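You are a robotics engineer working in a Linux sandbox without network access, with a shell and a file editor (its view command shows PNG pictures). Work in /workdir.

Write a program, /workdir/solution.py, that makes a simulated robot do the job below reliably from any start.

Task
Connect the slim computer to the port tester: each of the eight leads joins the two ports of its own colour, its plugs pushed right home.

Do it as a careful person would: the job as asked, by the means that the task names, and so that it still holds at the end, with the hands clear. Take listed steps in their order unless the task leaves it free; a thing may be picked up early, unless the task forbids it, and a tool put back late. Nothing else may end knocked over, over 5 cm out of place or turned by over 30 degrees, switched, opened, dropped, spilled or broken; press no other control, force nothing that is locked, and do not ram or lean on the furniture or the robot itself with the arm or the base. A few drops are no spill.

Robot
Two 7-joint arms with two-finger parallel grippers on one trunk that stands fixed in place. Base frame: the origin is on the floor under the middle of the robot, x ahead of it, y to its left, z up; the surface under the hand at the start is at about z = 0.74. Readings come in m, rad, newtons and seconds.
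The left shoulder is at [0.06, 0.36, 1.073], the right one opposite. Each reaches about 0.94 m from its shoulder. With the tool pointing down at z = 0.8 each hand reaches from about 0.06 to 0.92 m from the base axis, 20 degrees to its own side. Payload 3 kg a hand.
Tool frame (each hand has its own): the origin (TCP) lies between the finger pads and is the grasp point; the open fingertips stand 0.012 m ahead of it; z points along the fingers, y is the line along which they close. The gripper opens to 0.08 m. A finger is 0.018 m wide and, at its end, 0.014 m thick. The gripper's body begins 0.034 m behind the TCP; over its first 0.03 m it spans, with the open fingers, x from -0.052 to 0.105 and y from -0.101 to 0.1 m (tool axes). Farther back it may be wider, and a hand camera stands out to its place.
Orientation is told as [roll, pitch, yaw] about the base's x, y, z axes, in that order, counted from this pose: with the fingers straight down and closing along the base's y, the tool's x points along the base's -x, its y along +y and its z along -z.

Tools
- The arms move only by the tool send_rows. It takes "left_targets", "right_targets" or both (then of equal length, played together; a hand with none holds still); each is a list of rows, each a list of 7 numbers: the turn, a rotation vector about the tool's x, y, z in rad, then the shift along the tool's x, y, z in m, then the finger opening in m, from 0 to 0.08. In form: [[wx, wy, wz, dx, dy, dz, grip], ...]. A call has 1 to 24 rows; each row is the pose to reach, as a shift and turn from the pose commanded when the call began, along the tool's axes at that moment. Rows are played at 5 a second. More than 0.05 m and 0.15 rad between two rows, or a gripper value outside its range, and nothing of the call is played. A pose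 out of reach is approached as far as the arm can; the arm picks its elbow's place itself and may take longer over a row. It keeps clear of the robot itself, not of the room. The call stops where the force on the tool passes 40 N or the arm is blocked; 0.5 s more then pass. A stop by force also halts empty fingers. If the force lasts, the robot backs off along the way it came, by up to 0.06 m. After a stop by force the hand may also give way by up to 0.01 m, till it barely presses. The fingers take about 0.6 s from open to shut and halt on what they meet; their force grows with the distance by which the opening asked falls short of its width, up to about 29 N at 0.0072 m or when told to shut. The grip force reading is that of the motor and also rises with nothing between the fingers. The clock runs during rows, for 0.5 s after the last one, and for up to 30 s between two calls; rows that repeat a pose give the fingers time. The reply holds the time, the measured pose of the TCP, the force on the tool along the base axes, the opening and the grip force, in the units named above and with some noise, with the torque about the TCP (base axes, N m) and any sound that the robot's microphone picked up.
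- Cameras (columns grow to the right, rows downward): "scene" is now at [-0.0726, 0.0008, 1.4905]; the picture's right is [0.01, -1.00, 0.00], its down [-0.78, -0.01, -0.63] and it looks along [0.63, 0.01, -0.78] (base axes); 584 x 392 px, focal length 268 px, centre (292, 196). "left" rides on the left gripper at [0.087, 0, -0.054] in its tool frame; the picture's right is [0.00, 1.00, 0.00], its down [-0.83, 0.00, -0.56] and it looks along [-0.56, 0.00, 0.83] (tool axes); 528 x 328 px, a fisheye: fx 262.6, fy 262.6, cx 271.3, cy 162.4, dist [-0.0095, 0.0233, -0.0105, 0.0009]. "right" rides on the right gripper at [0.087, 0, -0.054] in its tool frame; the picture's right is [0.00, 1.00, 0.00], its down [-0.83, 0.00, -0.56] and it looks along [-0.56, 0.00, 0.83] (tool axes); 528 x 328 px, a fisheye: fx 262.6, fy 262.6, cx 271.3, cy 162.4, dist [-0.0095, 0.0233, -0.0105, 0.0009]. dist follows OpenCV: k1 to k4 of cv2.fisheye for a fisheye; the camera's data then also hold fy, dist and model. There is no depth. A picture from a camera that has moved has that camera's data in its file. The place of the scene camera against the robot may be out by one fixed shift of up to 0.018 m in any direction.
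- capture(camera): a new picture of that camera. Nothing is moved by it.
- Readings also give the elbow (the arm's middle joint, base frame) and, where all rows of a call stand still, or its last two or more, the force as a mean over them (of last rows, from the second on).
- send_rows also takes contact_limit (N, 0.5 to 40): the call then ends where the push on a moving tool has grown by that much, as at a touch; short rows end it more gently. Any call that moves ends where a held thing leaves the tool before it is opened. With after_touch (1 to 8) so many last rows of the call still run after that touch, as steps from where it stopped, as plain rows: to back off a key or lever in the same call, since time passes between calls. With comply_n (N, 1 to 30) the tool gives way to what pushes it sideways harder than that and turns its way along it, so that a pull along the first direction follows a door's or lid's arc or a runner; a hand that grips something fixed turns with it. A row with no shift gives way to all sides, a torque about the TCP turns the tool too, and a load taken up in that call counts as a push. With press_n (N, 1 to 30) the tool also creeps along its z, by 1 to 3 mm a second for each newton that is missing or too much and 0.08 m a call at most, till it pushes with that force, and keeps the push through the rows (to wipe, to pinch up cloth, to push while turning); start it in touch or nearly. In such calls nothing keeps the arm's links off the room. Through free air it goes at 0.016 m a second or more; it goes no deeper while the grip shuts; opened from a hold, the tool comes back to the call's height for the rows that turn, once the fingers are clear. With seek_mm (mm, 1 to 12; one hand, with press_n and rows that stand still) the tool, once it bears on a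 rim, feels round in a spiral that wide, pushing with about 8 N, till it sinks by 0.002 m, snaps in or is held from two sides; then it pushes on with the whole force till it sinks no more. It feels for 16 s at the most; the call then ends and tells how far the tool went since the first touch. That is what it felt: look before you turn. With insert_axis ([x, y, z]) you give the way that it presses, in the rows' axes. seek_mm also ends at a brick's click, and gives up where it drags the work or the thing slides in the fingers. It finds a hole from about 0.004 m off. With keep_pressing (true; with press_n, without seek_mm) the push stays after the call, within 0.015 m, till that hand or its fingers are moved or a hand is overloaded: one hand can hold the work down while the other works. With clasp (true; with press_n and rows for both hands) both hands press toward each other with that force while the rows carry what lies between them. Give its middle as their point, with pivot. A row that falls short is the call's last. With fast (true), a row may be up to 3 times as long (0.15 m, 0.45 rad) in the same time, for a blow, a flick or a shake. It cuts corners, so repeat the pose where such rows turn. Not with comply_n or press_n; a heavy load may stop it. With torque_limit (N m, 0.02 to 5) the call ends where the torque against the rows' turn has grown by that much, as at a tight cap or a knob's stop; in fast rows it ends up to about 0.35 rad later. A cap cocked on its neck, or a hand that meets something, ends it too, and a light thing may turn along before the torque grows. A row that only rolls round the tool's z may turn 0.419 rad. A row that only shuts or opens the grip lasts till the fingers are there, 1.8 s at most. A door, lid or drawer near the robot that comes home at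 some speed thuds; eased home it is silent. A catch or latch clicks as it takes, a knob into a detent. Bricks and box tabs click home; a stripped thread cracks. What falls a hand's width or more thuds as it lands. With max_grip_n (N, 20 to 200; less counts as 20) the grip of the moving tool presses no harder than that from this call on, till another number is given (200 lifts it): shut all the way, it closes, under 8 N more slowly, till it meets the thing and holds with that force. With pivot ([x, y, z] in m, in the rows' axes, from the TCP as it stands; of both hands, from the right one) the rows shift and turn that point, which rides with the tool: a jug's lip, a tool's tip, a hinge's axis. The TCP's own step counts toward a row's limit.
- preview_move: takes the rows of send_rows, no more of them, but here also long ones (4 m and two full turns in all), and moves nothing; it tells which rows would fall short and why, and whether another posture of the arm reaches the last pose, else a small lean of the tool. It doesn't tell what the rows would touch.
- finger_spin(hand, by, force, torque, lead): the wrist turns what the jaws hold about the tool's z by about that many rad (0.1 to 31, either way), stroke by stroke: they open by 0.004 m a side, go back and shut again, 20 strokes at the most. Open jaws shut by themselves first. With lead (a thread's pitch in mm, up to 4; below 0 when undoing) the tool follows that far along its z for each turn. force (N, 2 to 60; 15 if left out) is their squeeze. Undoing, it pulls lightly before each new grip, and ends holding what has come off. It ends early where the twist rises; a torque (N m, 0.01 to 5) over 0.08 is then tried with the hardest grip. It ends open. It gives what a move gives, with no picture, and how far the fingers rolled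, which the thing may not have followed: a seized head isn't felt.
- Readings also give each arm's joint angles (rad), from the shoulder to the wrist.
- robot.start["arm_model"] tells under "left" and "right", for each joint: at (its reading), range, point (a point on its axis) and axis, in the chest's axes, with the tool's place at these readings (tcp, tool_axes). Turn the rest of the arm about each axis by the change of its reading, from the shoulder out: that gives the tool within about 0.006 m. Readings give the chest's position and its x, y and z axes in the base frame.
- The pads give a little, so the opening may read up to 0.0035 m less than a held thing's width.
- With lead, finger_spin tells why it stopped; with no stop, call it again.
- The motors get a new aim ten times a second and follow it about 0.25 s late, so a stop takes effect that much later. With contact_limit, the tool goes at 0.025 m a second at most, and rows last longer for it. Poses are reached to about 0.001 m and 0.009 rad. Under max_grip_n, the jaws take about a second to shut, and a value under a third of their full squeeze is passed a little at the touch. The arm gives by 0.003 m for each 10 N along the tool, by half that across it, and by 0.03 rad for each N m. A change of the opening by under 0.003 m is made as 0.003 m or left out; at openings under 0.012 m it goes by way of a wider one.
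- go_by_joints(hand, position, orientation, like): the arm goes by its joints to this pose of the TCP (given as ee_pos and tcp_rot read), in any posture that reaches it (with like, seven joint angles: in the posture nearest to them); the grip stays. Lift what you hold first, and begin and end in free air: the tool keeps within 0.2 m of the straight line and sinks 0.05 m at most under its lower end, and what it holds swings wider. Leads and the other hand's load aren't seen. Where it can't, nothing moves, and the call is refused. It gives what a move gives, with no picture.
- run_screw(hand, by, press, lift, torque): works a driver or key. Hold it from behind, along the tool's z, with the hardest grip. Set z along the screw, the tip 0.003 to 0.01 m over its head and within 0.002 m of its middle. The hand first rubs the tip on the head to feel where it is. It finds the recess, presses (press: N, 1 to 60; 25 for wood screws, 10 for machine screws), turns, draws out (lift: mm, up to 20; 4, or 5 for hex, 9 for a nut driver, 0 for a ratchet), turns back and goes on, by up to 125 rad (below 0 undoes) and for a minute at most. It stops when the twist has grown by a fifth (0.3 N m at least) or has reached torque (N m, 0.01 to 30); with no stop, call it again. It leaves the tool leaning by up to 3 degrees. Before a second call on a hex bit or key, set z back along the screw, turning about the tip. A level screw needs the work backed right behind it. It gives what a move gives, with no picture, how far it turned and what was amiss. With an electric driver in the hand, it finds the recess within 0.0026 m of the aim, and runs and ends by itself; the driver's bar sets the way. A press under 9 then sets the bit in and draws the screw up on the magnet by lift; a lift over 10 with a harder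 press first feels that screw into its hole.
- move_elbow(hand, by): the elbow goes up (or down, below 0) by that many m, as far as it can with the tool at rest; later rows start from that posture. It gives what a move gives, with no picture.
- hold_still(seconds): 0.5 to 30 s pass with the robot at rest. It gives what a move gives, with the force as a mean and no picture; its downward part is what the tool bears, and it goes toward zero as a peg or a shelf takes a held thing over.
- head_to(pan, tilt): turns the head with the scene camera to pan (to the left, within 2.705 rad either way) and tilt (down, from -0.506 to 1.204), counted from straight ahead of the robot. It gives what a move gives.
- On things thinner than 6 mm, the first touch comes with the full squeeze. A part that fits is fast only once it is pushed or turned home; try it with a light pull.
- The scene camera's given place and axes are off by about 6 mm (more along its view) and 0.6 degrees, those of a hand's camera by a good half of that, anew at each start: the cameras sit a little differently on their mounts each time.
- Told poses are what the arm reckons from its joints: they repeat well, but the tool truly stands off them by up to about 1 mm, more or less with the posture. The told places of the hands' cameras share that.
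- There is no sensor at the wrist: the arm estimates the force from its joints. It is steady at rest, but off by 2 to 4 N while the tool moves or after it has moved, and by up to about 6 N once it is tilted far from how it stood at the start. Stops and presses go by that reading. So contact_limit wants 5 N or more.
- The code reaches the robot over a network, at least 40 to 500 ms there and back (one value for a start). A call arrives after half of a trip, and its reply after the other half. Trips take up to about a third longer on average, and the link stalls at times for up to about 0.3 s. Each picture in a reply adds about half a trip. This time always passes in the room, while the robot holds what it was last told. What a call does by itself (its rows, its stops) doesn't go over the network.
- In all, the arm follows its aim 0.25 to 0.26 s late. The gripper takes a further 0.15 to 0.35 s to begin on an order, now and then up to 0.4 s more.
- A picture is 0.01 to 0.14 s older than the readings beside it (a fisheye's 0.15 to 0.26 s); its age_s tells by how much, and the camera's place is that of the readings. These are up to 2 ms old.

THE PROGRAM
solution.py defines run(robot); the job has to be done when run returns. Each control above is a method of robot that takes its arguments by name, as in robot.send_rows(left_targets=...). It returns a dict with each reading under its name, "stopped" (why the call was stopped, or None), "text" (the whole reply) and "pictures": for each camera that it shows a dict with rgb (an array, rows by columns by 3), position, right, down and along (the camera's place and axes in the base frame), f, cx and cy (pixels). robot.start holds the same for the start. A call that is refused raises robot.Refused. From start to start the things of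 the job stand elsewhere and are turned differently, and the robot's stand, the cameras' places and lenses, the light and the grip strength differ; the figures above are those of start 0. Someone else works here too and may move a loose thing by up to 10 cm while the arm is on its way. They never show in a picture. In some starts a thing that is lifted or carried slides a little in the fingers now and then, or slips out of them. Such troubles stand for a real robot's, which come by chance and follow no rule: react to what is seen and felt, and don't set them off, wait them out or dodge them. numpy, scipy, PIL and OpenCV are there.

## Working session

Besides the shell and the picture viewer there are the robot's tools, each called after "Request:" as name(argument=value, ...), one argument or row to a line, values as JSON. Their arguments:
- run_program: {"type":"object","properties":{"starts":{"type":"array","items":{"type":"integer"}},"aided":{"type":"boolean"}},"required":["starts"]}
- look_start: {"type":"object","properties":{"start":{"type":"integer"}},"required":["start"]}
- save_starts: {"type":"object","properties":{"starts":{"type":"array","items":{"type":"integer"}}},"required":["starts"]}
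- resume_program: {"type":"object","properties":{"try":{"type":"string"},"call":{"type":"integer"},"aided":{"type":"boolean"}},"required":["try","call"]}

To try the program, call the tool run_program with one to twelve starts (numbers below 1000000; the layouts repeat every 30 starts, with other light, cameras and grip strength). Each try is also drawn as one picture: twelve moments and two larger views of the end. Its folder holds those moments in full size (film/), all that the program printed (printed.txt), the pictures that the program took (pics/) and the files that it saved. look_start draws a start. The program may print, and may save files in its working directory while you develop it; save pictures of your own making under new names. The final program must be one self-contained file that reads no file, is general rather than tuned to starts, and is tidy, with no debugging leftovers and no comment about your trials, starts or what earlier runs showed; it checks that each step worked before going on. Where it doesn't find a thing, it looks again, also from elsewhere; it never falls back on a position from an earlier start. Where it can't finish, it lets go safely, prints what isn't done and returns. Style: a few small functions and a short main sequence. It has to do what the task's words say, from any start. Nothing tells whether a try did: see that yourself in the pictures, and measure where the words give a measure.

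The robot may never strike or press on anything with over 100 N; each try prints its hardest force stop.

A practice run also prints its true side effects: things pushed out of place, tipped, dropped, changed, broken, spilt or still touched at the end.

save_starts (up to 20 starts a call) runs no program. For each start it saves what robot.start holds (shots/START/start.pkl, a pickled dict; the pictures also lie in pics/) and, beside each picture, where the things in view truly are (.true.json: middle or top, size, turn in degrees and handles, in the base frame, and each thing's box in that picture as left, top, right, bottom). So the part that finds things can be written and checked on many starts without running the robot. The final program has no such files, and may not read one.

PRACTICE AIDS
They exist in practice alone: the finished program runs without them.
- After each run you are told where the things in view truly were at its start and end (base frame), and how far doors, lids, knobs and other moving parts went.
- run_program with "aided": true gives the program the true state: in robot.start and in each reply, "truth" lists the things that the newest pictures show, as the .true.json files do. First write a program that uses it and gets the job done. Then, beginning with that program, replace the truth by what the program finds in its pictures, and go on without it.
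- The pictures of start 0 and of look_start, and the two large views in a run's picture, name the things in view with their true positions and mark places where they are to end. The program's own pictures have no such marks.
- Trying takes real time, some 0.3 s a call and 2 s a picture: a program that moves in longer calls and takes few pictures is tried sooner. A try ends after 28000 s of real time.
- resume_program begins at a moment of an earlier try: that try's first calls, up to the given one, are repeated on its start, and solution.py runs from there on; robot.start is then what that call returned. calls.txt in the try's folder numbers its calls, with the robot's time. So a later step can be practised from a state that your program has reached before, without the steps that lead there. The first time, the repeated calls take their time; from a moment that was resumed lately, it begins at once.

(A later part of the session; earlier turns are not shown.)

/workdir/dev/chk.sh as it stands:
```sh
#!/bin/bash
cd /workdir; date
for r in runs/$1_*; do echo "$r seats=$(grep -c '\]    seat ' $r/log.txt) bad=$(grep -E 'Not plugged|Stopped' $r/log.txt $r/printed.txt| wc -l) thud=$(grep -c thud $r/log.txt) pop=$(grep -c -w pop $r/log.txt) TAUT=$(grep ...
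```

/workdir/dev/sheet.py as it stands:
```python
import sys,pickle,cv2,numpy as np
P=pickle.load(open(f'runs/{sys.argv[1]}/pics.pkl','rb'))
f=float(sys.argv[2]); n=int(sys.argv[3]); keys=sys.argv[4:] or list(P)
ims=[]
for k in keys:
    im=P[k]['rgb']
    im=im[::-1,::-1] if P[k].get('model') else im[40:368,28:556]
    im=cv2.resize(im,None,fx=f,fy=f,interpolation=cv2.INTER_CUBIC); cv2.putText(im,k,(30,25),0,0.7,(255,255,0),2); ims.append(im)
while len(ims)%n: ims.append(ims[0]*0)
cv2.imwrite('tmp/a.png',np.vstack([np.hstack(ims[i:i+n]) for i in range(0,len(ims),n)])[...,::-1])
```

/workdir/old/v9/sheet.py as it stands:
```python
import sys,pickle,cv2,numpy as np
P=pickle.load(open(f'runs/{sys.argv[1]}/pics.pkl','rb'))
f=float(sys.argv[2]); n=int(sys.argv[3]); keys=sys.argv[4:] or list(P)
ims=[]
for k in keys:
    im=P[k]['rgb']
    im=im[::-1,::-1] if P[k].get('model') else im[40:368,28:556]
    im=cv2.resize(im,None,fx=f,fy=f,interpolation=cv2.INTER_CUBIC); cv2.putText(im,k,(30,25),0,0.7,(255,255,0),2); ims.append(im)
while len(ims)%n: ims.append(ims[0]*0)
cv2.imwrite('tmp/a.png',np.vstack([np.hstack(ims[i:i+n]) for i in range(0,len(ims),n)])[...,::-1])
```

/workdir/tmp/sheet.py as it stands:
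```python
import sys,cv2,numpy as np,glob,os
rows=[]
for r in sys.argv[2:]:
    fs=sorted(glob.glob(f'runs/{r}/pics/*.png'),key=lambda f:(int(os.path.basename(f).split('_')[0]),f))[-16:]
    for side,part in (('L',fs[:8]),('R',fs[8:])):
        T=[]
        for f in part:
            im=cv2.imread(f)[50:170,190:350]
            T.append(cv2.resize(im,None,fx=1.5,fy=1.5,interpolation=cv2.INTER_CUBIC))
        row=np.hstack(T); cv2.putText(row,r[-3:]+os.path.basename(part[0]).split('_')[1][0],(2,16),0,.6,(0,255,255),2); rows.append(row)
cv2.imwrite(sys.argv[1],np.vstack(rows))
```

Request:
run_program(
  starts=[411,441,471,501,409,406,416,391,412,394],
)

```text
start 411: the program ran to its end; ended at 2210 s after 994 calls; force stops 0; side effects: none; picture: runs/059_start411/film.png
truly, at the start (base frame, m): black test lead middle [0.4, -0.165, 0.744]; black test plug middle [0.396, 0.138, 0.746], turned 8.0 degrees; black test plug middle [0.395, -0.468, 0.746], turned 180.0 degrees; red test lead middle [0.448, 0.018, 0.743]; red test plug middle [0.425, 0.319, 0.745], turned 4.0 degrees; red test plug middle [0.483, -0.282, 0.748], turned -168.0 degrees; blue test lead middle [0.658, -0.02, 0.742]; blue test plug middle [0.694, 0.28, 0.744], turned -6.0 degrees; blue test plug middle [0.622, -0.32, 0.744], turned 173.0 degrees; white test lead middle [0.394, -0.024, 0.743]; white test plug middle [0.376, 0.277, 0.744], turned 4.0 degrees; white test plug middle [0.408, -0.325, 0.744], turned -177.0 degrees; yellow test lead middle [0.553, -0.103, 0.743]; yellow test plug middle [0.518, 0.192, 0.746], turned -9.0 degrees; yellow test plug middle [0.583, -0.403, 0.746], turned -173.0 degrees; green test lead middle [0.643, -0.137, 0.743]
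truly, at the end (base frame, m): black test lead middle [0.55, -0.038, 0.771]; black test plug middle [0.649, 0.171, 0.782], turned -89.0 degrees; black test plug middle [0.652, -0.154, 0.782], turned -88.0 degrees; red test lead middle [0.526, -0.025, 0.755]; red test plug middle [0.651, 0.141, 0.782], turned -88.0 degrees; red test plug middle [0.655, -0.214, 0.782], turned -89.0 degrees; blue test lead middle [0.562, -0.029, 0.757]; blue test plug middle [0.653, 0.111, 0.782], turned -88.0 degrees; blue test plug middle [0.652, -0.124, 0.781], turned 93.0 degrees; white test lead middle [0.54, -0.06, 0.762]; white test plug middle [0.654, 0.081, 0.782], turned -88.0 degrees; white test plug middle [0.657, -0.273, 0.782], turned -90.0 degrees; yellow test lead middle [0.55, -0.1, 0.755]; yellow test plug middle [0.658, 0.051, 0.782], turned -88.0 degrees; yellow test plug middle [0.657, -0.184, 0.782], turned -86.0 degrees; green test lead middle [0.558, -0.139, 0.761]

start 441: the program ran to its end; ended at 1817 s after 847 calls; force stops 0; side effects: none; picture: runs/059_start441/film.png
truly, at the start (base frame, m): black test lead middle [0.4, -0.165, 0.744]; black test plug middle [0.396, 0.138, 0.746], turned 8.0 degrees; black test plug middle [0.395, -0.468, 0.746], turned 180.0 degrees; red test lead middle [0.448, 0.018, 0.743]; red test plug middle [0.425, 0.319, 0.745], turned 4.0 degrees; red test plug middle [0.483, -0.282, 0.748], turned -168.0 degrees; blue test lead middle [0.658, -0.02, 0.742]; blue test plug middle [0.695, 0.28, 0.744], turned -6.0 degrees; blue test plug middle [0.622, -0.32, 0.744], turned 173.0 degrees; white test lead middle [0.394, -0.024, 0.743]; white test plug middle [0.376, 0.277, 0.744], turned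 4.0 degrees; white test plug middle [0.408, -0.325, 0.744], turned -177.0 degrees; yellow test lead middle [0.553, -0.103, 0.743]; yellow test plug middle [0.518, 0.191, 0.746], turned -9.0 degrees; yellow test plug middle [0.583, -0.403, 0.746], turned -173.0 degrees; green test lead middle [0.643, -0.137, 0.743]
truly, at the end (base frame, m): black test lead middle [0.52, -0.011, 0.758]; black test plug middle [0.654, 0.176, 0.782], turned -89.0 degrees; black test plug middle [0.65, -0.157, 0.782], turned -88.0 degrees; red test lead middle [0.526, -0.036, 0.758]; red test plug middle [0.655, 0.146, 0.782], turned -90.0 degrees; red test plug middle [0.654, -0.217, 0.782], turned -87.0 degrees; blue test lead middle [0.561, -0.03, 0.758]; blue test plug middle [0.655, 0.115, 0.781], turned 91.0 degrees; blue test plug middle [0.649, -0.127, 0.782], turned -86.0 degrees; white test lead middle [0.526, -0.082, 0.762]; white test plug middle [0.655, 0.086, 0.782], turned -89.0 degrees; white test plug middle [0.656, -0.276, 0.782], turned -87.0 degrees; yellow test lead middle [0.554, -0.089, 0.753]; yellow test plug middle [0.658, 0.056, 0.782], turned -90.0 degrees; yellow test plug middle [0.655, -0.187, 0.782], turned -87.0 degrees; green test lead middle [0.548, -0.136, 0.758]

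start 471: the program ran to its end; ended at 2402 s after 1163 calls; force stops 1, the hardest at 40 N; side effects: none; picture: runs/059_start471/film.png
truly, at the start (base frame, m): black test lead middle [0.4, -0.165, 0.744]; black test plug middle [0.396, 0.138, 0.746], turned 8.0 degrees; black test plug middle [0.395, -0.468, 0.746], turned 180.0 degrees; red test lead middle [0.448, 0.018, 0.743]; red test plug middle [0.425, 0.319, 0.745], turned 4.0 degrees; red test plug middle [0.483, -0.282, 0.748], turned -168.0 degrees; blue test lead middle [0.658, -0.02, 0.742]; blue test plug middle [0.694, 0.28, 0.744], turned -6.0 degrees; blue test plug middle [0.622, -0.32, 0.744], turned 173.0 degrees; white test lead middle [0.394, -0.024, 0.743]; white test plug middle [0.376, 0.277, 0.744], turned 4.0 degrees; white test plug middle [0.408, -0.325, 0.744], turned -177.0 degrees; yellow test lead middle [0.553, -0.103, 0.743]; yellow test plug middle [0.518, 0.192, 0.746], turned -9.0 degrees; yellow test plug middle [0.583, -0.403, 0.746], turned -173.0 degrees; green test lead middle [0.643, -0.137, 0.743]
truly, at the end (base frame, m): black test lead middle [0.509, -0.038, 0.756]; black test plug middle [0.633, 0.15, 0.782], turned -82.0 degrees; black test plug middle [0.651, -0.154, 0.782], turned -88.0 degrees; red test lead middle [0.531, -0.059, 0.753]; red test plug middle [0.637, 0.121, 0.782], turned -85.0 degrees; red test plug middle [0.653, -0.214, 0.781], turned -86.0 degrees; blue test lead middle [0.585, 0.074, 0.76]; blue test plug middle [0.65, -0.123, 0.782], turned -90.0 degrees; white test lead middle [0.515, -0.093, 0.759]; white test plug middle [0.644, 0.061, 0.782], turned -83.0 degrees; white test plug middle [0.655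, -0.274, 0.782], turned -88.0 degrees; yellow test lead middle [0.555, -0.075, 0.757]; yellow test plug middle [0.651, 0.031, 0.782], turned -84.0 degrees; yellow test plug middle [0.655, -0.183, 0.782], turned -88.0 degrees; green test lead middle [0.551, -0.136, 0.759]; green test plug middle [0.654, 0.002, 0.782], turned -84.0 degrees

start 501: the program ran to its end; ended at 1862 s after 894 calls; force stops 2, the hardest at 40 N; side effects: none; picture: runs/059_start501/film.png
truly, at the start (base frame, m): black test lead middle [0.4, -0.165, 0.744]; black test plug middle [0.396, 0.138, 0.746], turned 8.0 degrees; black test plug middle [0.395, -0.468, 0.746], turned 180.0 degrees; red test lead middle [0.448, 0.018, 0.743]; red test plug middle [0.425, 0.319, 0.745], turned 4.0 degrees; red test plug middle [0.483, -0.282, 0.748], turned -168.0 degrees; blue test lead middle [0.658, -0.02, 0.742]; blue test plug middle [0.694, 0.28, 0.744], turned -6.0 degrees; blue test plug middle [0.622, -0.32, 0.744], turned 173.0 degrees; white test lead middle [0.394, -0.024, 0.743]; white test plug middle [0.376, 0.277, 0.744], turned 4.0 degrees; white test plug middle [0.408, -0.325, 0.744], turned -177.0 degrees; yellow test lead middle [0.553, -0.103, 0.743]; yellow test plug middle [0.518, 0.192, 0.746], turned -9.0 degrees; yellow test plug middle [0.583, -0.403, 0.746], turned -173.0 degrees; green test lead middle [0.643, -0.137, 0.743]
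truly, at the end (base frame, m): black test lead middle [0.518, -0.016, 0.757]; black test plug middle [0.651, 0.171, 0.782], turned -86.0 degrees; black test plug middle [0.649, -0.156, 0.782], turned -88.0 degrees; red test lead middle [0.529, -0.049, 0.757]; red test plug middle [0.653, 0.142, 0.782], turned -88.0 degrees; red test plug middle [0.652, -0.216, 0.782], turned -88.0 degrees; blue test lead middle [0.531, -0.02, 0.761]; blue test plug middle [0.654, 0.111, 0.781], turned 94.0 degrees; blue test plug middle [0.648, -0.126, 0.782], turned -87.0 degrees; white test lead middle [0.523, -0.087, 0.762]; white test plug middle [0.655, 0.082, 0.782], turned -88.0 degrees; white test plug middle [0.655, -0.275, 0.782], turned -88.0 degrees; yellow test lead middle [0.568, -0.098, 0.757]; yellow test plug middle [0.659, 0.052, 0.782], turned -88.0 degrees; yellow test plug middle [0.654, -0.186, 0.782], turned -85.0 degrees; green test lead middle [0.569, -0.142, 0.763]

start 409: the program ran to its end; ended at 2124 s after 930 calls; force stops 0; side effects: none; picture: runs/059_start409/film.png
truly, at the start (base frame, m): black test lead middle [0.483, 0.013, 0.742]; black test plug middle [0.489, 0.317, 0.746], turned -1.0 degrees; black test plug middle [0.476, -0.291, 0.746], turned 179.0 degrees; red test lead middle [0.622, -0.02, 0.742]; red test plug middle [0.614, 0.281, 0.745], turned 10.0 degrees; red test plug middle [0.628, -0.322, 0.745], turned -178.0 degrees; blue test lead middle [0.66, -0.051, 0.742]; blue test plug middle [0.655, 0.252, 0.744], turned 1.0 degrees; blue test plug middle [0.665, -0.353, 0.744], turned -179.0 degrees; white test lead middle [0.562, 0.089, 0.742]; white test plug middle [0.613, 0.383, 0.744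], turned -21.0 degrees; white test plug middle [0.517, -0.207, 0.744], turned 173.0 degrees; yellow test lead middle [0.599, -0.082, 0.742]; yellow test plug middle [0.607, 0.221, 0.746], turned -2.0 degrees; yellow test plug middle [0.588, -0.386, 0.746], turned 177.0 degrees; green test lead middle [0.72, -0.054, 0.742]
truly, at the end (base frame, m): black test lead middle [0.591, 0.046, 0.757]; black test plug middle [0.715, 0.232, 0.782], turned -85.0 degrees; black test plug middle [0.734, -0.093, 0.782], turned -90.0 degrees; red test lead middle [0.614, -0.006, 0.757]; red test plug middle [0.719, 0.202, 0.782], turned -85.0 degrees; red test plug middle [0.734, -0.153, 0.782], turned -90.0 degrees; blue test lead middle [0.632, -0.011, 0.757]; blue test plug middle [0.721, 0.172, 0.782], turned -85.0 degrees; blue test plug middle [0.735, -0.063, 0.782], turned -89.0 degrees; white test lead middle [0.601, -0.025, 0.76]; white test plug middle [0.723, 0.142, 0.782], turned -87.0 degrees; white test plug middle [0.734, -0.212, 0.782], turned -91.0 degrees; yellow test lead middle [0.609, -0.036, 0.758]; yellow test plug middle [0.729, 0.112, 0.782], turned -85.0 degrees; yellow test plug middle [0.737, -0.123, 0.782], turned -89.0 degrees; green test lead middle [0.616, -0.064, 0.76]

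start 406: the program ran to its end; ended at 2271 s after 875 calls; force stops 0; side effects: none; picture: runs/059_start406/film.png
truly, at the start (base frame, m): black test lead middle [0.53, 0.08, 0.742]; black test plug middle [0.544, 0.383, 0.746], turned -3.0 degrees; black test plug middle [0.516, -0.224, 0.746], turned 177.0 degrees; red test lead middle [0.624, 0.075, 0.742]; red test plug middle [0.626, 0.377, 0.745], turned 0.0 degrees; red test plug middle [0.622, -0.228, 0.745], turned 180.0 degrees; blue test lead middle [0.737, 0.033, 0.742]; blue test plug middle [0.724, 0.335, 0.744], turned 3.0 degrees; blue test plug middle [0.752, -0.27, 0.744], turned -177.0 degrees; white test lead middle [0.58, 0.087, 0.742]; white test plug middle [0.585, 0.389, 0.744], turned -2.0 degrees; white test plug middle [0.575, -0.216, 0.744], turned 179.0 degrees; yellow test lead middle [0.67, 0.002, 0.742]; yellow test plug middle [0.66, 0.306, 0.746], turned 2.0 degrees; yellow test plug middle [0.679, -0.301, 0.746], turned -178.0 degrees; green test lead middle [0.796, 0.114, 0.742]
truly, at the end (base frame, m): black test lead middle [0.669, 0.088, 0.755]; black test plug middle [0.809, 0.276, 0.782], turned -89.0 degrees; black test plug middle [0.79, -0.057, 0.782], turned -88.0 degrees; red test lead middle [0.677, 0.063, 0.753]; red test plug middle [0.81, 0.245, 0.782], turned -88.0 degrees; red test plug middle [0.793, -0.117, 0.782], turned -88.0 degrees; blue test lead middle [0.655, 0.095, 0.756]; blue test plug middle [0.81, 0.216, 0.782], turned -90.0 degrees; blue test plug middle [0.79, -0.027, 0.782], turned -88.0 degrees; white test lead middle [0.674, 0.015, 0.76]; white test plug middle [0.81, 0.186, 0.781], turned -90.0 degrees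; white test plug middle [0.795, -0.177, 0.782], turned -88.0 degrees; yellow test lead middle [0.696, 0.013, 0.755]; yellow test plug middle [0.813, 0.156, 0.782], turned -90.0 degrees; yellow test plug middle [0.795, -0.088, 0.782], turned -87.0 degrees; green test lead middle [0.698, -0.029, 0.755]

start 416: the program ran to its end; ended at 1728 s after 851 calls; force stops 0; side effects: none; picture: runs/059_start416/film.png
truly, at the start (base frame, m): black test lead middle [0.485, -0.035, 0.743]; black test plug middle [0.495, 0.266, 0.746], turned -2.0 degrees; black test plug middle [0.496, -0.337, 0.746], turned -179.0 degrees; red test lead middle [0.554, 0.04, 0.742]; red test plug middle [0.534, 0.342, 0.745], turned 5.0 degrees; red test plug middle [0.542, -0.26, 0.745], turned 169.0 degrees; blue test lead middle [0.661, -0.068, 0.742]; blue test plug middle [0.677, 0.234, 0.744], turned -3.0 degrees; blue test plug middle [0.646, -0.37, 0.744], turned 177.0 degrees; white test lead middle [0.498, 0.039, 0.742]; white test plug middle [0.475, 0.338, 0.744], turned 2.0 degrees; white test plug middle [0.512, -0.262, 0.744], turned -179.0 degrees; yellow test lead middle [0.604, -0.06, 0.744]; yellow test plug middle [0.572, 0.239, 0.748], turned 16.0 degrees; yellow test plug middle [0.608, -0.363, 0.746], turned -180.0 degrees; green test lead middle [0.695, 0.034, 0.742]
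truly, at the end (base frame, m): black test lead middle [0.614, 0.026, 0.758]; black test plug middle [0.743, 0.215, 0.782], turned -92.0 degrees; black test plug middle [0.746, -0.112, 0.782], turned -93.0 degrees; red test lead middle [0.62, 0.002, 0.756]; red test plug middle [0.742, 0.186, 0.782], turned -93.0 degrees; red test plug middle [0.742, -0.171, 0.782], turned -94.0 degrees; blue test lead middle [0.667, -0.037, 0.758]; blue test plug middle [0.742, 0.155, 0.782], turned -92.0 degrees; blue test plug middle [0.748, -0.081, 0.782], turned -96.0 degrees; white test lead middle [0.608, -0.045, 0.758]; white test plug middle [0.741, 0.125, 0.782], turned -92.0 degrees; white test plug middle [0.738, -0.231, 0.782], turned -94.0 degrees; yellow test lead middle [0.625, -0.057, 0.758]; yellow test plug middle [0.743, 0.095, 0.782], turned -92.0 degrees; yellow test plug middle [0.747, -0.142, 0.782], turned -92.0 degrees; green test lead middle [0.645, -0.081, 0.755]

start 391: the program ran to its end; ended at 2747 s after 1386 calls; force stops 1, the hardest at 44 N; side effects: none; picture: runs/059_start391/film.png
truly, at the start (base frame, m): black test lead middle [0.495, 0.061, 0.743]; black test plug middle [0.48, 0.364, 0.746], turned 1.0 degrees; black test plug middle [0.505, -0.24, 0.746], turned -176.0 degrees; red test lead middle [0.559, 0.169, 0.742]; red test plug middle [0.548, 0.471, 0.745], turned 2.0 degrees; red test plug middle [0.572, -0.133, 0.745], turned -178.0 degrees; blue test lead middle [0.672, 0.026, 0.742]; blue test plug middle [0.667, 0.328, 0.744], turned 1.0 degrees; blue test plug middle [0.677, -0.276, 0.744], turned -179.0 degrees; white test lead middle [0.515, 0.132, 0.745]; white test plug middle [0.498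, 0.432, 0.744], turned 1.0 degrees; white test plug middle [0.594, -0.151, 0.751], turned -151.0 degrees; yellow test lead middle [0.604, -0.022, 0.742]; yellow test plug middle [0.602, 0.282, 0.746], turned 0.0 degrees; yellow test plug middle [0.605, -0.325, 0.746], turned -180.0 degrees; green test lead middle [0.737, 0.115, 0.742]
truly, at the end (base frame, m): black test lead middle [0.643, 0.136, 0.76]; black test plug middle [0.739, 0.319, 0.782], turned -85.0 degrees; black test plug middle [0.759, -0.004, 0.782], turned -90.0 degrees; red test lead middle [0.63, 0.101, 0.754]; red test plug middle [0.742, 0.288, 0.782], turned -84.0 degrees; red test plug middle [0.759, -0.065, 0.782], turned -89.0 degrees; blue test lead middle [0.662, 0.075, 0.754]; blue test plug middle [0.745, 0.259, 0.782], turned -85.0 degrees; blue test plug middle [0.759, 0.026, 0.782], turned -91.0 degrees; white test lead middle [0.662, 0.078, 0.77]; white test plug middle [0.748, 0.229, 0.782], turned 95.0 degrees; white test plug middle [0.76, -0.124, 0.782], turned -90.0 degrees; yellow test lead middle [0.633, 0.063, 0.755]; yellow test plug middle [0.753, 0.2, 0.782], turned -86.0 degrees; yellow test plug middle [0.763, -0.035, 0.782], turned -88.0 degrees; green test lead middle [0.673, 0.015, 0.757]

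start 412: the program ran to its end; ended at 1745 s after 885 calls; force stops 0; side effects: none; picture: runs/059_start412/film.png
truly, at the start (base frame, m): black test lead middle [0.435, -0.053, 0.742]; black test plug middle [0.445, 0.25, 0.746], turned -2.0 degrees; black test plug middle [0.425, -0.357, 0.746], turned 178.0 degrees; red test lead middle [0.517, 0.052, 0.743]; red test plug middle [0.522, 0.353, 0.745], turned 1.0 degrees; red test plug middle [0.446, -0.231, 0.755], turned 144.0 degrees; blue test lead middle [0.619, 0.021, 0.742]; blue test plug middle [0.617, 0.323, 0.744], turned 0.0 degrees; blue test plug middle [0.621, -0.282, 0.744], turned -180.0 degrees; white test lead middle [0.471, 0.082, 0.742]; white test plug middle [0.487, 0.384, 0.744], turned -3.0 degrees; white test plug middle [0.455, -0.22, 0.744], turned 177.0 degrees; yellow test lead middle [0.57, 0.035, 0.742]; yellow test plug middle [0.56, 0.338, 0.746], turned 2.0 degrees; yellow test plug middle [0.58, -0.269, 0.746], turned -178.0 degrees; green test lead middle [0.715, 0.129, 0.743]
truly, at the end (base frame, m): black test lead middle [0.578, 0.1, 0.758]; black test plug middle [0.702, 0.29, 0.782], turned -88.0 degrees; black test plug middle [0.709, -0.055, 0.782], turned -90.0 degrees; red test lead middle [0.581, 0.064, 0.758]; red test plug middle [0.704, 0.26, 0.782], turned -88.0 degrees; red test plug middle [0.709, -0.115, 0.782], turned -90.0 degrees; blue test lead middle [0.586, 0.052, 0.756]; blue test plug middle [0.705, 0.23, 0.782], turned -88.0 degrees; blue test plug middle [0.709, -0.026, 0.782], turned -88.0 degrees; white test lead middle [0.579, 0.017, 0.765]; white test plug middle [0.706, 0.2, 0.782], turned -88.0 degrees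; white test plug middle [0.71, -0.175, 0.782], turned -90.0 degrees; yellow test lead middle [0.59, 0.043, 0.755]; yellow test plug middle [0.71, 0.17, 0.782], turned -89.0 degrees; yellow test plug middle [0.712, -0.086, 0.782], turned -88.0 degrees; green test lead middle [0.63, -0.022, 0.759]

start 394: the program ran to its end; ended at 2030 s after 928 calls; force stops 1, the hardest at 40 N; side effects: none; picture: runs/059_start394/film.png
truly, at the start (base frame, m): black test lead middle [0.348, 0.062, 0.743]; black test plug middle [0.386, 0.362, 0.746], turned -5.0 degrees; black test plug middle [0.325, -0.24, 0.746], turned 174.0 degrees; red test lead middle [0.419, 0.159, 0.742]; red test plug middle [0.403, 0.461, 0.745], turned 3.0 degrees; red test plug middle [0.435, -0.143, 0.745], turned -177.0 degrees; blue test lead middle [0.533, 0.063, 0.743]; blue test plug middle [0.523, 0.363, 0.744], turned 0.0 degrees; blue test plug middle [0.532, -0.238, 0.744], turned -179.0 degrees; white test lead middle [0.365, 0.166, 0.742]; white test plug middle [0.361, 0.468, 0.744], turned 1.0 degrees; white test plug middle [0.367, -0.136, 0.744], turned -179.0 degrees; yellow test lead middle [0.463, 0.03, 0.742]; yellow test plug middle [0.463, 0.333, 0.746], turned 0.0 degrees; yellow test plug middle [0.463, -0.274, 0.746], turned -180.0 degrees; green test lead middle [0.547, 0.177, 0.742]
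truly, at the end (base frame, m): black test lead middle [0.479, 0.135, 0.758]; black test plug middle [0.605, 0.003, 0.782], turned -90.0 degrees; red test lead middle [0.488, 0.112, 0.754]; red test plug middle [0.61, 0.295, 0.782], turned -90.0 degrees; red test plug middle [0.606, -0.057, 0.782], turned -88.0 degrees; blue test lead middle [0.52, 0.09, 0.76]; blue test plug middle [0.61, 0.265, 0.782], turned -90.0 degrees; blue test plug middle [0.605, 0.033, 0.782], turned -88.0 degrees; white test lead middle [0.476, 0.065, 0.76]; white test plug middle [0.61, 0.235, 0.782], turned -90.0 degrees; white test plug middle [0.607, -0.116, 0.782], turned -90.0 degrees; yellow test lead middle [0.481, 0.062, 0.755]; yellow test plug middle [0.613, 0.205, 0.782], turned -90.0 degrees; yellow test plug middle [0.609, -0.027, 0.782], turned -88.0 degrees; green test lead middle [0.506, 0.011, 0.76]; green test plug middle [0.612, 0.175, 0.782], turned -90.0 degrees
```

```bash
cd /workdir; dev/chk.sh 059; cat runs/059_*/printed.txt; for r in 471 501 391 394; do echo "== $r"; grep -n -i -B3 -A2 -E "reply:.*(force on|passed|40 N|overload|stopped by force)" runs/059_start$r/log.txt | cut -c1-260 | head -24; done; python3 tmp/sheet.py tmp/a.png 059_start411 059_start441 059_start471 059_start501 059_start409;  python3 tmp/sheet.py tmp/b.png 059_start406 059_start416 059_start391 059_start412 059_start394
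```

```text
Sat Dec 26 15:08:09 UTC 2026
runs/059_start391 seats=32 bad=0 thud=0 pop=0 TAUT=0 CAUGHT=0 PRESS=1 jobs=31 maxgap=1.0
runs/059_start394 seats=16 bad=0 thud=0 pop=0 TAUT=0 CAUGHT=0 PRESS=0 jobs=26 maxgap=0.8
runs/059_start406 seats=16 bad=0 thud=0 pop=0 TAUT=0 CAUGHT=0 PRESS=0 jobs=22 maxgap=0.8
runs/059_start409 seats=16 bad=0 thud=0 pop=0 TAUT=0 CAUGHT=0 PRESS=0 jobs=24 maxgap=1.0
runs/059_start411 seats=16 bad=0 thud=0 pop=0 TAUT=0 CAUGHT=0 PRESS=0 jobs=25 maxgap=0.8
runs/059_start412 seats=16 bad=0 thud=0 pop=0 TAUT=0 CAUGHT=0 PRESS=0 jobs=21 maxgap=0.6
runs/059_start416 seats=16 bad=0 thud=0 pop=0 TAUT=0 CAUGHT=0 PRESS=0 jobs=22 maxgap=0.6
runs/059_start441 seats=16 bad=0 thud=0 pop=0 TAUT=1 CAUGHT=0 PRESS=0 jobs=22 maxgap=0.6
runs/059_start471 seats=26 bad=1 thud=0 pop=1 TAUT=1 CAUGHT=0 PRESS=0 jobs=28 maxgap=0.8
runs/059_start501 seats=16 bad=0 thud=0 pop=0 TAUT=0 CAUGHT=0 PRESS=0 jobs=22 maxgap=0.8
== 471
4-[49 t=71 p22] box left 231 [ 0.1 -0.6  0.3 -1.9  0.3 -0.4] 0.76
5-[49 t=71 p22] box right 263 [ 0.1 -0.3  0.1  0.1 -0.2 -0.4] 0.8
6-[49 t=71 p22] overlap left [-16.6  16.8   4.1  16.8] blue
7:[52 t=83 p22]    reply: stopped in row 16 (left hand): the force on the tool changed by as much as was asked; the commanded pose now lies on the row's line, as far along as the tool got
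8-[52 t=83 p22] shoved [-24.   -6.6  -2.8] [-4.5  2.7  1.8]
9-[59 t=89 p26] box left 251 [ 7.  -0.2 -0.   0.9 -1.8  6.5] 0.76
10-[59 t=89 p26] box right 262 [-0.2  0.3  0.1  0.  -0.2 -0.3] 0.8
11-[59 t=89 p26] overlap left [-24.1  10.9   3.8  10.9] blue
12-[59 t=89 p26] overlap right [  7.8 -37.2   4.2   7.8] green
13:[62 t=102 p26]    reply: stopped in row 15 (right hand): the force on the tool changed by as much as was asked; the commanded pose now lies on the row's line, as far along as the tool got
14-[62 t=102 p26] shoved [-13.9  -1.1  -1.2] [-4.6 -0.5 -1.7]
15-[69 t=108 p30] box left 239 [ 0.   0.2  0.3 -0.4 -1.6 -0.9] 0.77
--
75-[124 t=239 p43]    relief 0.0061
76-[124 t=239 p43] took right green 0.0061 [ 0.037   0.0003 -0.0068 -0.337 ] [-0.5  3.   1.6]
77-[127 t=267 p43] PEELED 0.0058 [-1.9 -0.6  0.6]
78:[130 t=274 p44]    reply: stopped in row 4 (right hand): the force on the tool changed by as much as was asked; the commanded pose now lies on the row's line, as far along as the tool got
79-[130 t=274 p44] put [ 0.4337 -0.3959  0.7574  0.0072  0.337  -1.5684] [-1.1  0.8  0.   2.   1.  -0.6] 0.0058
80-[135 t=292 p44] CHECKPOINT 135 [([-0.000567, -0.000832, 0.001941, 0.004538, -0.002497, -0.003336], [0.669131, 0.068238, 0.780798, -0.00603, 0.002089, 0.03493], ['black', 'red', 'blue', 'white', 'yellow', 'green', 'pink', 'orange'], []), ([0.000218, -0.00048
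--
621-[797 t=1647 p193]   end white left 1.5 [-0.293  0.369  1.6  ] insert 0.21
622-[797 t=1647 p193]   end white right 1.43 [-0.259 -0.262 -1.513] insert 1.25
623-[798 t=1652 p193] JOB left blue comb 11.12
624:[802 t=1659 p193]    reply: stopped in row 7 (left hand): the force on the tool changed by as much as was asked; the commanded pose now lies on the row's line, as far along as the tool got
== 501
4-[49 t=69 p22] box left 248 [ 0.5 -0.4 -0.1  0.2  0.  -0.3] 0.86
5-[49 t=69 p22] box right 266 [-0.4 -0.1 -0.   0.5  0.9  1.5] 0.81
6-[49 t=69 p22] overlap left [-16.8  14.2   3.   14.2] blue
7:[52 t=81 p22]    reply: stopped in row 16 (left hand): the force on the tool passed its limit at 40 N (the readings are from after the stop); the commanded pose is now the measured one
8-[52 t=81 p22] shoved [-21.2  -3.8  -3. ] [0.1 1.6 0.1]
9-[59 t=87 p26] box left 249 [ 6.8  0.2  0.2  0.5 -0.1  2.8] 0.84
10-[59 t=87 p26] box right 267 [ 0.4 -0.3 -0.2  0.1  0.5  0.1] 0.82
11-[59 t=87 p26] overlap left [-23.3   8.5   3.    8.5] blue
12-[59 t=87 p26] overlap right [ 10.  -36.1   3.6  10. ] green
13:[62 t=100 p26]    reply: stopped in row 17 (right hand): the force on the tool changed by as much as was asked; the commanded pose now lies on the row's line, as far along as the tool got
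14-[62 t=100 p26] shoved [-17.1  -1.8  -4.5] [-1.3  1.2 -0.8]
15-[69 t=107 p30] box left 247 [-0.1 -0.1  0.  -0.3 -1.   0.4] 0.85
--
530-[613 t=1299 p137] fit blue 0.9 [0.4527 0.2802 0.7442] [-0.0346  0.0153  1.9558] 1.0 [-0.3  0.1]
531-[613 t=1299 p137] WAY ('insert', np.float64(0.21), np.float64(0.006), array([-0.039,  0.009,  0.   ]))
532-[616 t=1305 p137] down [0.1 0.6 1.9 7.  5.  0.2] [-0.7  1.2  3.6] [ 0.663  0.433 -0.262  2.56   0.632  0.201  1.759]
533:[619 t=1310 p137]    reply: stopped in row 1 (left hand): the force on the tool passed its limit at 40 N (the readings are from after the stop); the commanded pose is now the measured one
534-[619 t=1310 p137]    relief 0.0042
535-[622 t=1314 p137]    relief 0.0049
== 391
4-[49 t=68 p22] box left 254 [-0.6  0.2 -1.  -3.4  0.4 -0.6] 0.83
5-[49 t=68 p22] box right 212 [-0.2  0.1  0.6  1.3 -0.9 -1.4] 0.76
6-[55 t=74 p26] overlap left [-47.6  26.8   2.4  26.8] green
7:[58 t=88 p26]    reply: stopped in row 18 (left hand): the force on the tool changed by as much as was asked; the commanded pose now lies on the row's line, as far along as the tool got
8-[58 t=88 p26] shoved [-24.3   1.8  -1.5] [-0.5  1.2  0.8]
9-[65 t=95 p30] box left 247 [ 13.7  10.1   1.2   0.6  -1.8 -94.8] 0.82
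--
36-[85 t=128 p36]    relief 0.0061
37-[85 t=128 p36] took left green 0.0061 [ 0.0359  0.006   0.0013 -0.497 ] [-1.5 -3.6  1.3]
38-[88 t=155 p36] PEELED 0.0053 [-0.8  0.1  0.3]
39:[91 t=164 p37]    reply: stopped in row 4 (left hand): the force on the tool changed by as much as was asked; the commanded pose now lies on the row's line, as far along as the tool got
40-[91 t=164 p37] put [ 0.5801  0.3677  0.7573 -0.0015  0.497   1.5701] [-1.1  0.6  3.3 -0.9  1.   0.8] 0.005
41-[95 t=181 p37] CHECKPOINT 95 [([-0.005671, 0.002492, -0.001222, -0.001578, -0.002231, -0.005541], [0.767328, 0.222877, 0.7852, -0.00189, 0.022134, 0.044718], ['black', 'red', 'blue', 'white', 'yellow', 'green', 'pink', 'orange'], []), ([-0.000355, 0.000619,
--
65-[112 t=202 p47] fit green 0.82 [ 0.693  -0.1162  0.7443] [-0.0001  0.0432 -1.2275] 1.0 [-0.7  0.4]
66-[112 t=202 p47] WAY ('rake', 2.83, 0.08, array([-0.01 ,  0.012,  0.   ]))
67-[116 t=210 p47] rake down [ 0.1 -0.   0.5  0.   3.  -2.3] [-2.5 -0.5  0.8] 0.047
68:[118 t=213 p48]    reply: stopped in row 6 (right hand): the force on the tool passed its limit at 44 N (the readings are from after the stop); the commanded pose is now the measured one
69-[124 t=241 p49] CHECKPOINT 124 [([-0.005671, 0.002492, -0.001222, -0.001578, -0.002231, -0.005541], [0.761254, 0.215688, 0.781577, -0.001718, 0.002127, 0.08614], ['black', 'red', 'blue', 'white', 'yellow', 'green', 'pink', 'orange'], []), ([-0.000355, 0.000
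70-[130 t=246 p53] box left 249 [-0.2 -0.  -0.4  0.1 -0.1 -0.2] 0.79
--
665-[867 t=1761 p203]    joints [-0.276  0.047  0.113  2.733  0.682  0.48   0.866]
666-[868 t=1761 p204] fit white 0.77 [0.4958 0.3794 0.7455] [-0.1366  0.013   1.6037] 3.0 [1.  1.3]
667-[868 t=1761 p204] WAY ('insert', np.float64(3.21), np.float64(0.006), array([-0.039 ,  0.0103,  0.    ]))
== 394
5-[49 t=72 p22] box right 279 [ 0.1  0.3 -0.  -0.1  0.3 -0.3] 0.88
6-[49 t=72 p22] overlap left [-18.  -27.1   0.3 -16.7] None
7-[49 t=72 p22] overlap right [21.4 19.1  4.7 21.4] orange
8:[52 t=85 p22]    reply: stopped in row 22 (right hand): the force on the tool changed by as much as was asked; the commanded pose now lies on the row's line, as far along as the tool got
9-[52 t=85 p22] shoved [-13.5   4.    0.4] [-2.  -0.1  2.1]
10-[59 t=92 p26] box left 241 [-0.1 -0.5 -0.   0.5  1.7 -0.5] 0.75
--
147-[161 t=351 p57] fit orange 0.77 [0.5824 0.2515 0.7459] [-0.      0.0301  0.9997] 0.0 [0.9 1.6]
148-[161 t=351 p57] WAY ('rake', np.float64(1.8), 0.08, array([-0.0066,  0.0113, -0.3654]))
149-[164 t=359 p57] rake down [-0.2  0.1  0.7  0.5  6.   1.2] [-0.4 -0.4  0.1] 0.072
150:[166 t=361 p58]    reply: stopped in row 4 (left hand): the force on the tool changed by as much as was asked; the commanded pose now lies on the row's line, as far along as the tool got
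151-[172 t=384 p59] CHECKPOINT 172 [([0.00081, 0.002392, -0.004258, -0.003878, -0.001473, 0.008281], [0.621326, 0.221136, 0.782274, 0.004336, 0.001177, -0.008346], ['black', 'red', 'blue', 'white', 'yellow', 'green', 'pink', 'orange'], []), ([-0.001336, 0.0010
152-[178 t=389 p63] box left 256 [-0.2  0.1 -0.3 -1.6 -0.2 -0.9] 0.8
--
175-[183 t=400 p65] fit orange 0.78 [0.5667 0.2531 0.7456] [0.0006 0.0475 1.1045] 1.2 [0.6 1.8]
176-[183 t=400 p65] WAY ('rake', np.float64(2.6), 0.08, array([-0.0092,  0.0113, -0.3576]))
177-[187 t=409 p65] rake down [-0.4 -0.6 -0.4 -0.3  6.  -0.7] [-1.8  0.  -0.1] 0.062
178:[189 t=411 p66]    reply: stopped in row 4 (left hand): the force on the tool passed its limit at 40 N (the readings are from after the stop); the commanded pose is now the measured one
179-[195 t=434 p67] CHECKPOINT 195 [([0.00081, 0.002392, -0.004258, -0.003878, -0.001473, 0.008281], [0.621112, 0.221209, 0.781948, 0.002729, 0.000951, -0.009249], ['black', 'red', 'blue', 'white', 'yellow', 'green', 'pink', 'orange'], []), ([-0.001336, 0.0010
180-[201 t=440 p71] box left 257 [ 0.3 -0.2  0.3  0.9  1.2  0.1] 0.8
--
204-[206 t=450 p73] WAY ('move', np.float64(3.0), np.float64(0.03288673602362895), array([-0.021 ,  0.0098,  0.    ]))
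205-[210 t=458 p73] down [-0.  -0.7  0.3  2.   4.   0.9] [-2.8 -0.6  1.5] [-0.248  0.574  0.414  2.304 -0.637  0.375  1.079]
206-[211 t=460 p73] took left orange 0.0086 [ 0.0148 -0.0103  0.0053  0.0386] [-2.8  0.7 -0.1]
```

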